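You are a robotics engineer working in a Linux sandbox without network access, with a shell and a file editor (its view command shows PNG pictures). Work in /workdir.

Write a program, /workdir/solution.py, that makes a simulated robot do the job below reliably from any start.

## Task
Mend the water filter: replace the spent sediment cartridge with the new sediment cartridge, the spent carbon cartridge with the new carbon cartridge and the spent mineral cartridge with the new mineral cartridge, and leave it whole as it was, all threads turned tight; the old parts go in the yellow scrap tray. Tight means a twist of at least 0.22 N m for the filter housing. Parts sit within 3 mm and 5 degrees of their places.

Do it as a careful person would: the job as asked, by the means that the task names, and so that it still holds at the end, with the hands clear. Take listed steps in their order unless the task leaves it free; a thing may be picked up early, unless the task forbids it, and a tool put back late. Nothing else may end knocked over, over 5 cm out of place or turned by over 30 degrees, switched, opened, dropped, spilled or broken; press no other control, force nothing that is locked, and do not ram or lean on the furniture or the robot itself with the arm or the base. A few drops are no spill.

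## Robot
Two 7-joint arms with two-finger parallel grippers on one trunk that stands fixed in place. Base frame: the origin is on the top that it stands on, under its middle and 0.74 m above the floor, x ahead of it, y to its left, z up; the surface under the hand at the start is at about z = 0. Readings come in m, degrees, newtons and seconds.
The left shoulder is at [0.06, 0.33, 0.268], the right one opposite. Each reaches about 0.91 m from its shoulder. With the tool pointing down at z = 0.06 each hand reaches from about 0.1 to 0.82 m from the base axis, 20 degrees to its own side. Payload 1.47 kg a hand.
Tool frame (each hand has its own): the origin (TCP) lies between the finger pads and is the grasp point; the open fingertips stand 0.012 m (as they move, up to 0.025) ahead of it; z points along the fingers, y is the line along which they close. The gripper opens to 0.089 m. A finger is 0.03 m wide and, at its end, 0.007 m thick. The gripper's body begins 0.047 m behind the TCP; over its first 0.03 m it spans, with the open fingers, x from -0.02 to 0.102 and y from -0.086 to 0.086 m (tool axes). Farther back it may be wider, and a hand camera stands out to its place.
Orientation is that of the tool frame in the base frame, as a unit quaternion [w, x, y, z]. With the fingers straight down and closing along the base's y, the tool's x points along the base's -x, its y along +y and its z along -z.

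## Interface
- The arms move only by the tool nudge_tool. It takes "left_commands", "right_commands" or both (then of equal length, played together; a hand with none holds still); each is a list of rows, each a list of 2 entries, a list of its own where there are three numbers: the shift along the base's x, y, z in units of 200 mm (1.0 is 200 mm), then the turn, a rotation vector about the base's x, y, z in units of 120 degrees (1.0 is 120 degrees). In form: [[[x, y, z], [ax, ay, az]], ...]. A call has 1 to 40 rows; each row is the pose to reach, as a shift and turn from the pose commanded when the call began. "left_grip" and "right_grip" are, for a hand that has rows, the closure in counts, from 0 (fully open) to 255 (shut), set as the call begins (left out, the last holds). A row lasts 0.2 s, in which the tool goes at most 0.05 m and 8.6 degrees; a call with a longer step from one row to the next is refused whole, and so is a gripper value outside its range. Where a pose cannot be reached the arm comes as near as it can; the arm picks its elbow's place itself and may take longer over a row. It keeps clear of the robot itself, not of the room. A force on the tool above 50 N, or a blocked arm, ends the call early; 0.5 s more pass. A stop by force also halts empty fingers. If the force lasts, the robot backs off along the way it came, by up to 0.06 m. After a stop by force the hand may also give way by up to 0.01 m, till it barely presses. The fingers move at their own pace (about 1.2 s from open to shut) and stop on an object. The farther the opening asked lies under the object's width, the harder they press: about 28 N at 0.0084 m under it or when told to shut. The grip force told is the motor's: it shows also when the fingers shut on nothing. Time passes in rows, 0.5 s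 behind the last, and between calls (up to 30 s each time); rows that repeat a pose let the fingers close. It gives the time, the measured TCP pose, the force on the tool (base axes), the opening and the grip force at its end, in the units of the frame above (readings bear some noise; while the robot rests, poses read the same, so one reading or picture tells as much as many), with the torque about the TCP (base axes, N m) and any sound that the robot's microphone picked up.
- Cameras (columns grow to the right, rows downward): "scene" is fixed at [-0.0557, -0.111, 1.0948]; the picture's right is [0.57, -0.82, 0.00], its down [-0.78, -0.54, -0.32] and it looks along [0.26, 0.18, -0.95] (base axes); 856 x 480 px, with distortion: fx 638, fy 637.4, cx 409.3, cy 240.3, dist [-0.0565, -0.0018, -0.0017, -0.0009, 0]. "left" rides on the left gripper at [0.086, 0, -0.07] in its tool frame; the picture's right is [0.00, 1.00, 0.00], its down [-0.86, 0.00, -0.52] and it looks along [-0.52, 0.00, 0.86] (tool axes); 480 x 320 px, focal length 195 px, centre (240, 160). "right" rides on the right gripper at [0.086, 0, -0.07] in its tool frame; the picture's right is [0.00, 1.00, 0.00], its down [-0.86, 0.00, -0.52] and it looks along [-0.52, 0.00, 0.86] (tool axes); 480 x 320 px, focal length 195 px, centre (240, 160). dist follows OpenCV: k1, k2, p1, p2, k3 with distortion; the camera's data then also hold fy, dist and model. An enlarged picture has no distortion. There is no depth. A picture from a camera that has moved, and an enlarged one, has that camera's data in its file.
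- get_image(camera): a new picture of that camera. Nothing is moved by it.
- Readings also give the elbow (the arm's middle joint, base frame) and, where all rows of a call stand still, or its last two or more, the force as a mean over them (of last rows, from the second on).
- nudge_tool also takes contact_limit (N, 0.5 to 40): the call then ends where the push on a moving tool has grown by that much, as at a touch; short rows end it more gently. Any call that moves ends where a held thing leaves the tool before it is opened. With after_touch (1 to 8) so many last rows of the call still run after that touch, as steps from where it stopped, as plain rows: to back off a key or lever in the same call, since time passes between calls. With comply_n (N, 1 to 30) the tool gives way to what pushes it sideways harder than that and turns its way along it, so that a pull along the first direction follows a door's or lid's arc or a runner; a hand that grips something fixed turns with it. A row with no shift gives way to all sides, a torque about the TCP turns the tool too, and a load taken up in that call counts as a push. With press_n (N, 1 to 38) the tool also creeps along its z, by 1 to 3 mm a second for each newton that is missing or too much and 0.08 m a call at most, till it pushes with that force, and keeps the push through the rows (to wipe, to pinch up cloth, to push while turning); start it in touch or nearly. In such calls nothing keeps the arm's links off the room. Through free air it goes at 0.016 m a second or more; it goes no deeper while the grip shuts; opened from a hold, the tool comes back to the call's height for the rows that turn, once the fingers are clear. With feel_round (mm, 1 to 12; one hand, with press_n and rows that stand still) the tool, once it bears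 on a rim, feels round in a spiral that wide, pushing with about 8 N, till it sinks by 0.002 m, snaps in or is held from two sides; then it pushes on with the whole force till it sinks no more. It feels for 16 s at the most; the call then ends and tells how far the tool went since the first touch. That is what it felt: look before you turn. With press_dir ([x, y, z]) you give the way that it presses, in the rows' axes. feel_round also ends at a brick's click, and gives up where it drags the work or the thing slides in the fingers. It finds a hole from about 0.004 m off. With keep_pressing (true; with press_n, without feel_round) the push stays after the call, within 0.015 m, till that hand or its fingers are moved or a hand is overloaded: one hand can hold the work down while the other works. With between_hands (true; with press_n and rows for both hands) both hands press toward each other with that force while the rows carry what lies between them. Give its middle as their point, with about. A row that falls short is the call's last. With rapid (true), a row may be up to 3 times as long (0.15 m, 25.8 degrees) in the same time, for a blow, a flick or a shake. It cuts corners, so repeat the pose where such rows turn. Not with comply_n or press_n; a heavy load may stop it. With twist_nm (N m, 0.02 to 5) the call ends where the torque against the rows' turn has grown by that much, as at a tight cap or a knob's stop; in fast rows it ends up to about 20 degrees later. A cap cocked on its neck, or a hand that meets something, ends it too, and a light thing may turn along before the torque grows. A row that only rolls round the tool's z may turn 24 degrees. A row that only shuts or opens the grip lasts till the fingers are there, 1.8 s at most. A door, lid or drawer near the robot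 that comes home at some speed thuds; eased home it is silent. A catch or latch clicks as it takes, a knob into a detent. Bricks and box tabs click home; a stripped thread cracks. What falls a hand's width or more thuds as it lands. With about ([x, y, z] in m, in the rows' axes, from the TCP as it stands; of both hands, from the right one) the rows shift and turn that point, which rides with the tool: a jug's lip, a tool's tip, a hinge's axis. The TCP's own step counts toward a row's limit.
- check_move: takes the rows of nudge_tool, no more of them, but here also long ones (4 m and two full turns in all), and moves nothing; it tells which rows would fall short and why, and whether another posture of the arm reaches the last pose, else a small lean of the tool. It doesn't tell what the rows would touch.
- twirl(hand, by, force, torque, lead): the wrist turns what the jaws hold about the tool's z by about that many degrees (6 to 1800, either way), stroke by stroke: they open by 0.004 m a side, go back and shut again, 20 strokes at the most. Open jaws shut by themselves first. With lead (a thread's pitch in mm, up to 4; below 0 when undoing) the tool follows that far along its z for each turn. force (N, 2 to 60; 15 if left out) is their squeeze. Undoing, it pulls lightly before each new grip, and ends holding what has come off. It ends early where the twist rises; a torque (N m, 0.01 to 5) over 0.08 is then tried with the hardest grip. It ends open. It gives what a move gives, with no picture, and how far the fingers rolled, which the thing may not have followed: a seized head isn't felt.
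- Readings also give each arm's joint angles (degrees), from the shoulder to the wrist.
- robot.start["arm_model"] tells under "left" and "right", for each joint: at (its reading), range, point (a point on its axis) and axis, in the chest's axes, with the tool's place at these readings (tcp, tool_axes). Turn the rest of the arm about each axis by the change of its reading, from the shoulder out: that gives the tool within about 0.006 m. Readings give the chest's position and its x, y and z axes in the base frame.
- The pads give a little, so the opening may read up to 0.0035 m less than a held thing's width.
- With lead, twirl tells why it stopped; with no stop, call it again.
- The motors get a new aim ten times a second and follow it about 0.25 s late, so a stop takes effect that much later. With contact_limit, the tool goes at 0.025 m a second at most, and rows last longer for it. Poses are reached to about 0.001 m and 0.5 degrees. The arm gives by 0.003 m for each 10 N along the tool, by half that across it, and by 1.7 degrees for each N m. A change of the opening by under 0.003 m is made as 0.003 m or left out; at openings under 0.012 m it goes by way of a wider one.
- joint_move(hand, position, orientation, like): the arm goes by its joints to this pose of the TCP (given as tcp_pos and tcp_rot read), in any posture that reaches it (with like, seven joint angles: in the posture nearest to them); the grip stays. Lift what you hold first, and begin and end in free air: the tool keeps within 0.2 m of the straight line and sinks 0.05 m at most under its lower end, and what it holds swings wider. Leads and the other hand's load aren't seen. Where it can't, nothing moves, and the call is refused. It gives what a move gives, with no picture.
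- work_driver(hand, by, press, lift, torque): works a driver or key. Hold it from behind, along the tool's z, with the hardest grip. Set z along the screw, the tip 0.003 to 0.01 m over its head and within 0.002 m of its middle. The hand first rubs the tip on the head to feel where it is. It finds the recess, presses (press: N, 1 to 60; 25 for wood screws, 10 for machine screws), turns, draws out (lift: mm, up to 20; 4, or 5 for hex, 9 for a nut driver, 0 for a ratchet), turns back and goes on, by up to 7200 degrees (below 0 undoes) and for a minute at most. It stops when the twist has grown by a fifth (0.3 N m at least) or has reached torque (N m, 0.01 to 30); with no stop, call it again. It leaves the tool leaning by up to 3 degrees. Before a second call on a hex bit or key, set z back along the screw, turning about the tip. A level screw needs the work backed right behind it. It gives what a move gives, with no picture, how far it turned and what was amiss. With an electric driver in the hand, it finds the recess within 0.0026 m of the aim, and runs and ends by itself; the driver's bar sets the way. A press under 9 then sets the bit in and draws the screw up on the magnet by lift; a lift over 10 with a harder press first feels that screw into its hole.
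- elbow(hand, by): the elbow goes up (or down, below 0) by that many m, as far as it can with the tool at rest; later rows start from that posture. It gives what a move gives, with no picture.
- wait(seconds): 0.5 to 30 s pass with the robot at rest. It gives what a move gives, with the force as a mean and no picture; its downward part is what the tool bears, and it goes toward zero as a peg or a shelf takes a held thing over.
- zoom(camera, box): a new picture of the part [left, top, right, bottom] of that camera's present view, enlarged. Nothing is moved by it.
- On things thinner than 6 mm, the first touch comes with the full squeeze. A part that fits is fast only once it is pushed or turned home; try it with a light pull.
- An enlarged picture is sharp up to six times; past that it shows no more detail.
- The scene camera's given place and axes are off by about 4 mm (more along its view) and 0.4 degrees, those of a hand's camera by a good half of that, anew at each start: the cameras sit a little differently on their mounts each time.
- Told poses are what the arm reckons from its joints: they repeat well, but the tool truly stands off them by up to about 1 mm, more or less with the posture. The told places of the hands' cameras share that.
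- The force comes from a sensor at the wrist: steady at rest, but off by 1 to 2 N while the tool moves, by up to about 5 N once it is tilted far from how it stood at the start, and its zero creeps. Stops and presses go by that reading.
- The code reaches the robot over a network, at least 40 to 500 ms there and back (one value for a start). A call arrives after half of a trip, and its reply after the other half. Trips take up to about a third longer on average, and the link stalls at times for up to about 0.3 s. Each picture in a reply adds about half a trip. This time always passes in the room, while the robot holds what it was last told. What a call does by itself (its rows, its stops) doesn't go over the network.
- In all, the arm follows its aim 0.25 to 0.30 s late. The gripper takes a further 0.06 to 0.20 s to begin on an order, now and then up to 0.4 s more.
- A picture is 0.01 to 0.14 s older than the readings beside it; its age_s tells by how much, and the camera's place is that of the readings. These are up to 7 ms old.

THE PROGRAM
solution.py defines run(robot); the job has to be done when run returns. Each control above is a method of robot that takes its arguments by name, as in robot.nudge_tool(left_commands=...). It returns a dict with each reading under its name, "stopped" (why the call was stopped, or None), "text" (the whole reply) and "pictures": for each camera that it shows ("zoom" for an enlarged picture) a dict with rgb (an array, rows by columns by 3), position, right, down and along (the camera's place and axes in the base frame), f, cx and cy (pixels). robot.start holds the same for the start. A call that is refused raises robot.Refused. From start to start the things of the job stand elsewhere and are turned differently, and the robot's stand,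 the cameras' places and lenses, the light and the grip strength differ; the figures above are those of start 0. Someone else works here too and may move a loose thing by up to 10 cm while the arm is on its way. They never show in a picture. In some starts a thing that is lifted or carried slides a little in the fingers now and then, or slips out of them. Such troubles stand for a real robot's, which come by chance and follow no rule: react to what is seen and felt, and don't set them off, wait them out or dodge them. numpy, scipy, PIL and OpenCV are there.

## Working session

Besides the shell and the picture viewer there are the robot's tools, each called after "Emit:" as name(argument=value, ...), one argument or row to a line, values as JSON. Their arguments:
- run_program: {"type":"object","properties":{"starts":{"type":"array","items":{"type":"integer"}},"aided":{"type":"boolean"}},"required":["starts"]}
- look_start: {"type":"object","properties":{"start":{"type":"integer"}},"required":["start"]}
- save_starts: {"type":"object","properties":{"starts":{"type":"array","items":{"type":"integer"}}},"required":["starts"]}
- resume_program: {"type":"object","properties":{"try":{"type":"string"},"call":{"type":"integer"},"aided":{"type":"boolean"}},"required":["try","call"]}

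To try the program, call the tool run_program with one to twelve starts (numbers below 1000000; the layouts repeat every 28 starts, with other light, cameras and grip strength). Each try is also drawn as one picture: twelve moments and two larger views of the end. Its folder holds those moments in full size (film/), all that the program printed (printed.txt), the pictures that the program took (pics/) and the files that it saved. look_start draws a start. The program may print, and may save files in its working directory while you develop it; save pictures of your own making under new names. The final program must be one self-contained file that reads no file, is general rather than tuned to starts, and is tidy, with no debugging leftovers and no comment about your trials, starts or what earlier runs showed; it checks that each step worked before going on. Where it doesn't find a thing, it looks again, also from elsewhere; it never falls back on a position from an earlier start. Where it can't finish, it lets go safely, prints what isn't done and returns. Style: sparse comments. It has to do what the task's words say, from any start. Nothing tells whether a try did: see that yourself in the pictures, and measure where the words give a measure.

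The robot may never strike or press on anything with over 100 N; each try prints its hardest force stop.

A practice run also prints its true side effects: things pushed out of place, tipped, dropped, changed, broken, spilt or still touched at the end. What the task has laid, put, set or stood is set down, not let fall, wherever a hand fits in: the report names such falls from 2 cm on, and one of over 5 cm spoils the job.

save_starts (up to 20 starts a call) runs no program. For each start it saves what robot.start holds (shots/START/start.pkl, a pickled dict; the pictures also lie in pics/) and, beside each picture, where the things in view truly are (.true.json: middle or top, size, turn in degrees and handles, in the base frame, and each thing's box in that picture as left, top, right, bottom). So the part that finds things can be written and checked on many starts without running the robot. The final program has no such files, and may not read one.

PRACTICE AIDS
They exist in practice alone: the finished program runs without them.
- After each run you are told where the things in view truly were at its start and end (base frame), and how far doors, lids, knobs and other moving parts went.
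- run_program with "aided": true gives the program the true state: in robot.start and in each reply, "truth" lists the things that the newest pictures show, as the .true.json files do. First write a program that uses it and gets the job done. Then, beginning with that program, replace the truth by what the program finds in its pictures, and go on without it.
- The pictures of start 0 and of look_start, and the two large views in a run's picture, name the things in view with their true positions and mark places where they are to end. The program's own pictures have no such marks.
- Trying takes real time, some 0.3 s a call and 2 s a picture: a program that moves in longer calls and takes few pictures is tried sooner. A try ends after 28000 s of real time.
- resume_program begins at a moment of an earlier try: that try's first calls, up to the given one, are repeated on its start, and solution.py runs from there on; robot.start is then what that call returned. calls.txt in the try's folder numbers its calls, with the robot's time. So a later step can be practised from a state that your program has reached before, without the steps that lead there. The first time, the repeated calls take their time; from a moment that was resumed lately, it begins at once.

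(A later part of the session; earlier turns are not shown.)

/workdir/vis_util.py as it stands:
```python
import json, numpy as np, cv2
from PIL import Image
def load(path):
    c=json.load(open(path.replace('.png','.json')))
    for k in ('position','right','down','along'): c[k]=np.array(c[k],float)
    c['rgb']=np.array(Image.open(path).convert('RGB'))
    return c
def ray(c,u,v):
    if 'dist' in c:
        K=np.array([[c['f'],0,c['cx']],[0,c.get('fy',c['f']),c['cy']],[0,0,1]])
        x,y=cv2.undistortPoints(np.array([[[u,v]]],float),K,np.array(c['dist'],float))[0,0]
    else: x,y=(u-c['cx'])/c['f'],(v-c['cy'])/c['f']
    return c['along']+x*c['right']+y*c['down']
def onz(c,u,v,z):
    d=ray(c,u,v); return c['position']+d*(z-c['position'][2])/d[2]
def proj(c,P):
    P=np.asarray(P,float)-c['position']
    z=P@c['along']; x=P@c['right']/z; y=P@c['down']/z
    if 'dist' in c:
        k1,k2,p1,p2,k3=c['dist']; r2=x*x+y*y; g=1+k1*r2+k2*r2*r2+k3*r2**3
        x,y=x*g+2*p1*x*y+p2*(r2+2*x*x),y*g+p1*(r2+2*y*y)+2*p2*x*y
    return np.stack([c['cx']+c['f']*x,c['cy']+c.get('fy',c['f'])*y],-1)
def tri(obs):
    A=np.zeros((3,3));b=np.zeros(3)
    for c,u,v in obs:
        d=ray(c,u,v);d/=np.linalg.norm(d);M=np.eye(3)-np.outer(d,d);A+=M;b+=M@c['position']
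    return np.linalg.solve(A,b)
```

View /workdir/pics/a.png

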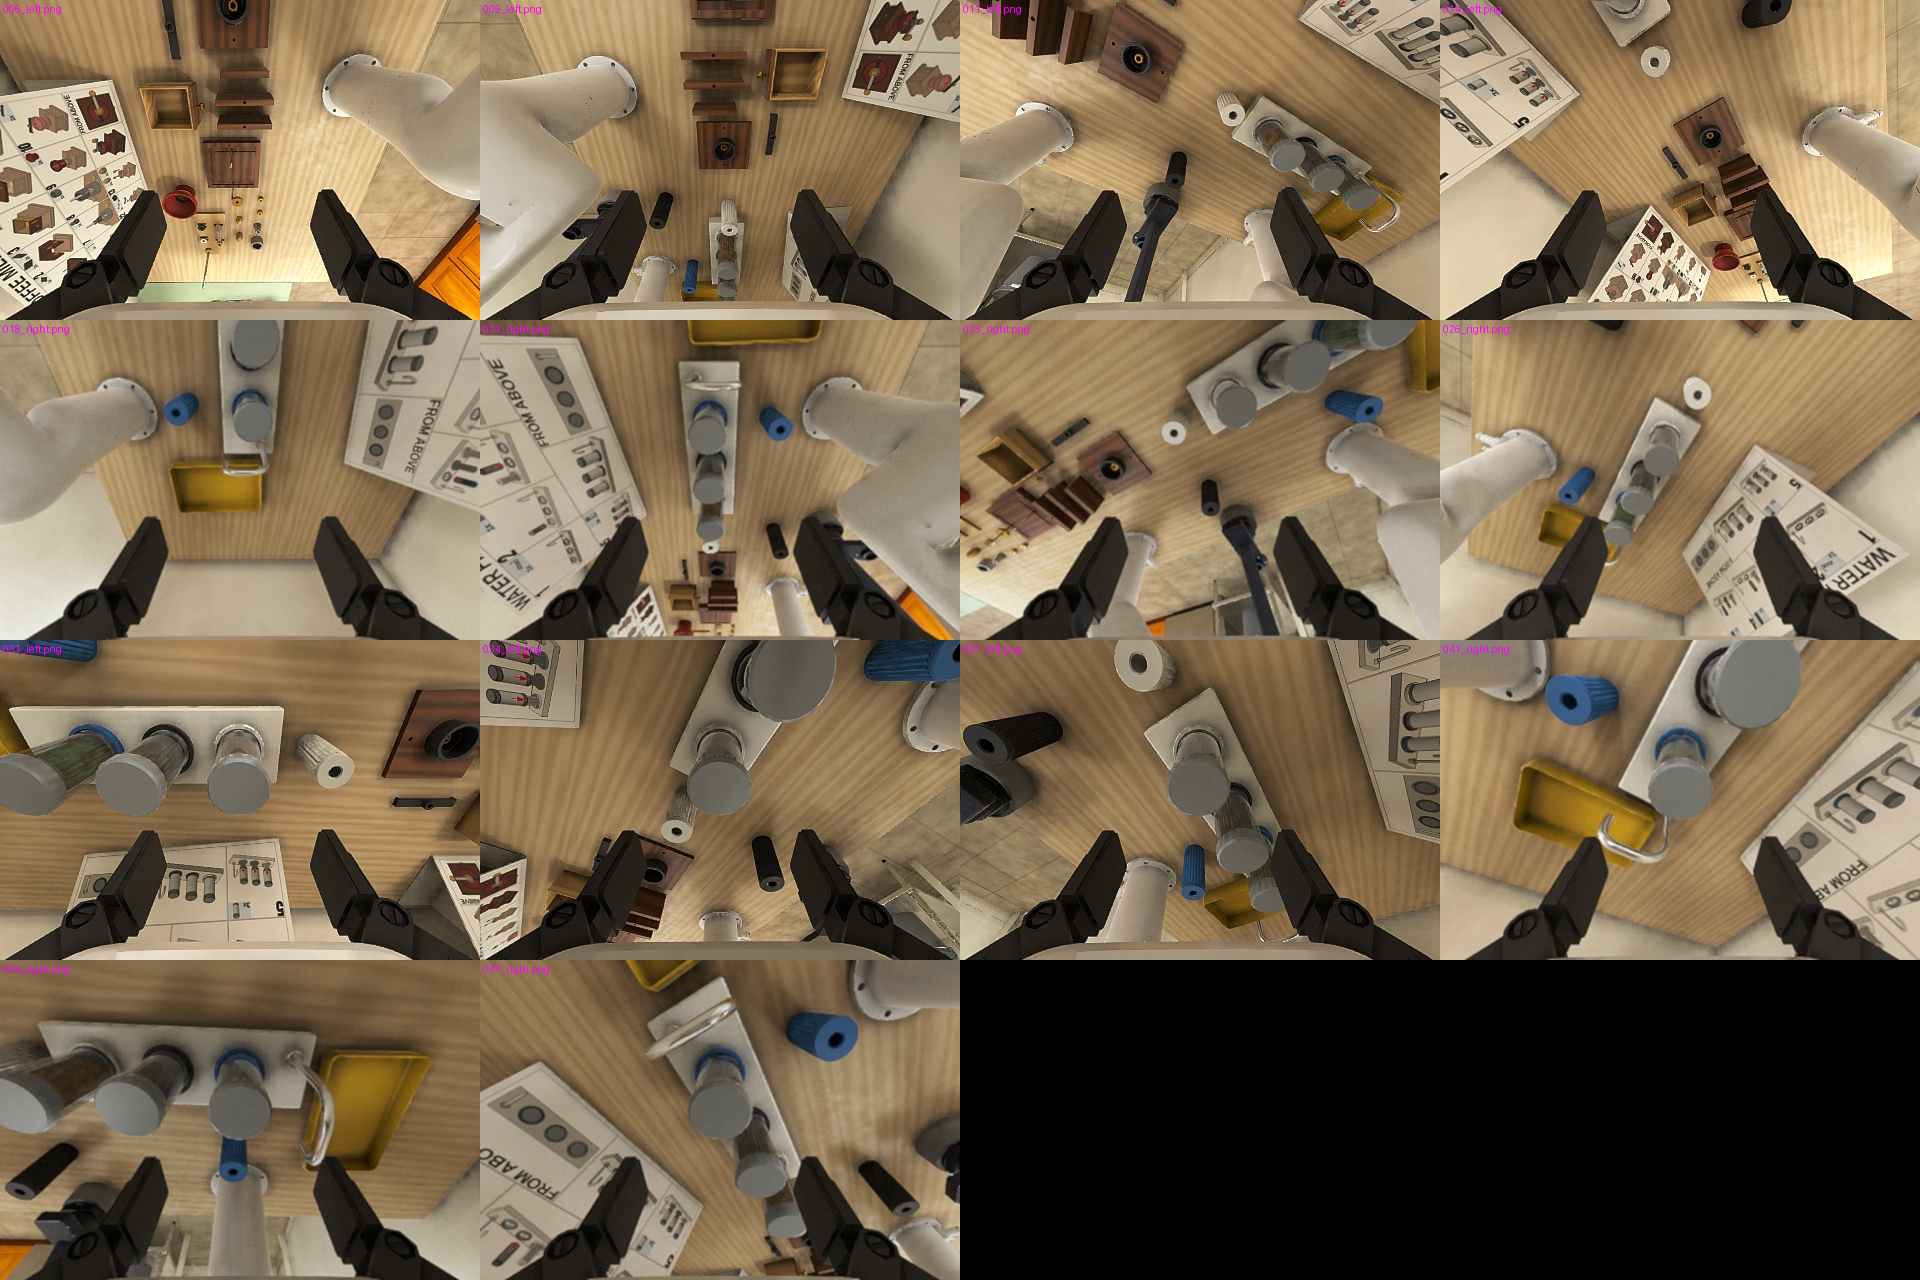

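```bash
cd /workdir; python3 -c "
from vis_util import *
import pickle
def ortho(c,z,x0=-0.5,x1=1.0,y0=-1.1,y1=0.2,res=0.003):
    X,Y=np.meshgrid(np.arange(x1,x0,-res),np.arange(y1,y0,-res),indexing='ij')
    P=np.stack([X,Y,X*0+z],-1); uv=proj(c,P).astype(np.float32)
    d=(P-c['position'])@c['along']; r=np.linalg.norm(P-c['position'],axis=-1)
    uv[d/r<0.5]=-10
    im=cv2.remap(c['rgb'],uv[...,0],uv[...,1],cv2.INTER_LINEAR)
    for y in np.arange(-1.0,0.2,0.1):
        k=int((y1-y)/res); im[::6,k]=(255,0,255); cv2.putText(im,'%.1f'%y,(k-12,12),0,0.35,(0,255,255))
    for x in np.arange(-0.4,1,0.2):
        k=int((x1-x)/res); im[k,::6]=(255,0,255); cv2.putText(im,'%.1f'%x,(2,k),0,0.35,(0,255,255))
    return im
ims=[]
for s in (4,2,8,13):
    c=load(f'shots/{s}/pics/000_scene.png'); ims.append(np.vstack([ortho(c,0),ortho(c,-0.74)]))
Image.fromarray(np.hstack(ims)).save('pics/a.png')
"
```

```text
(no output)
```

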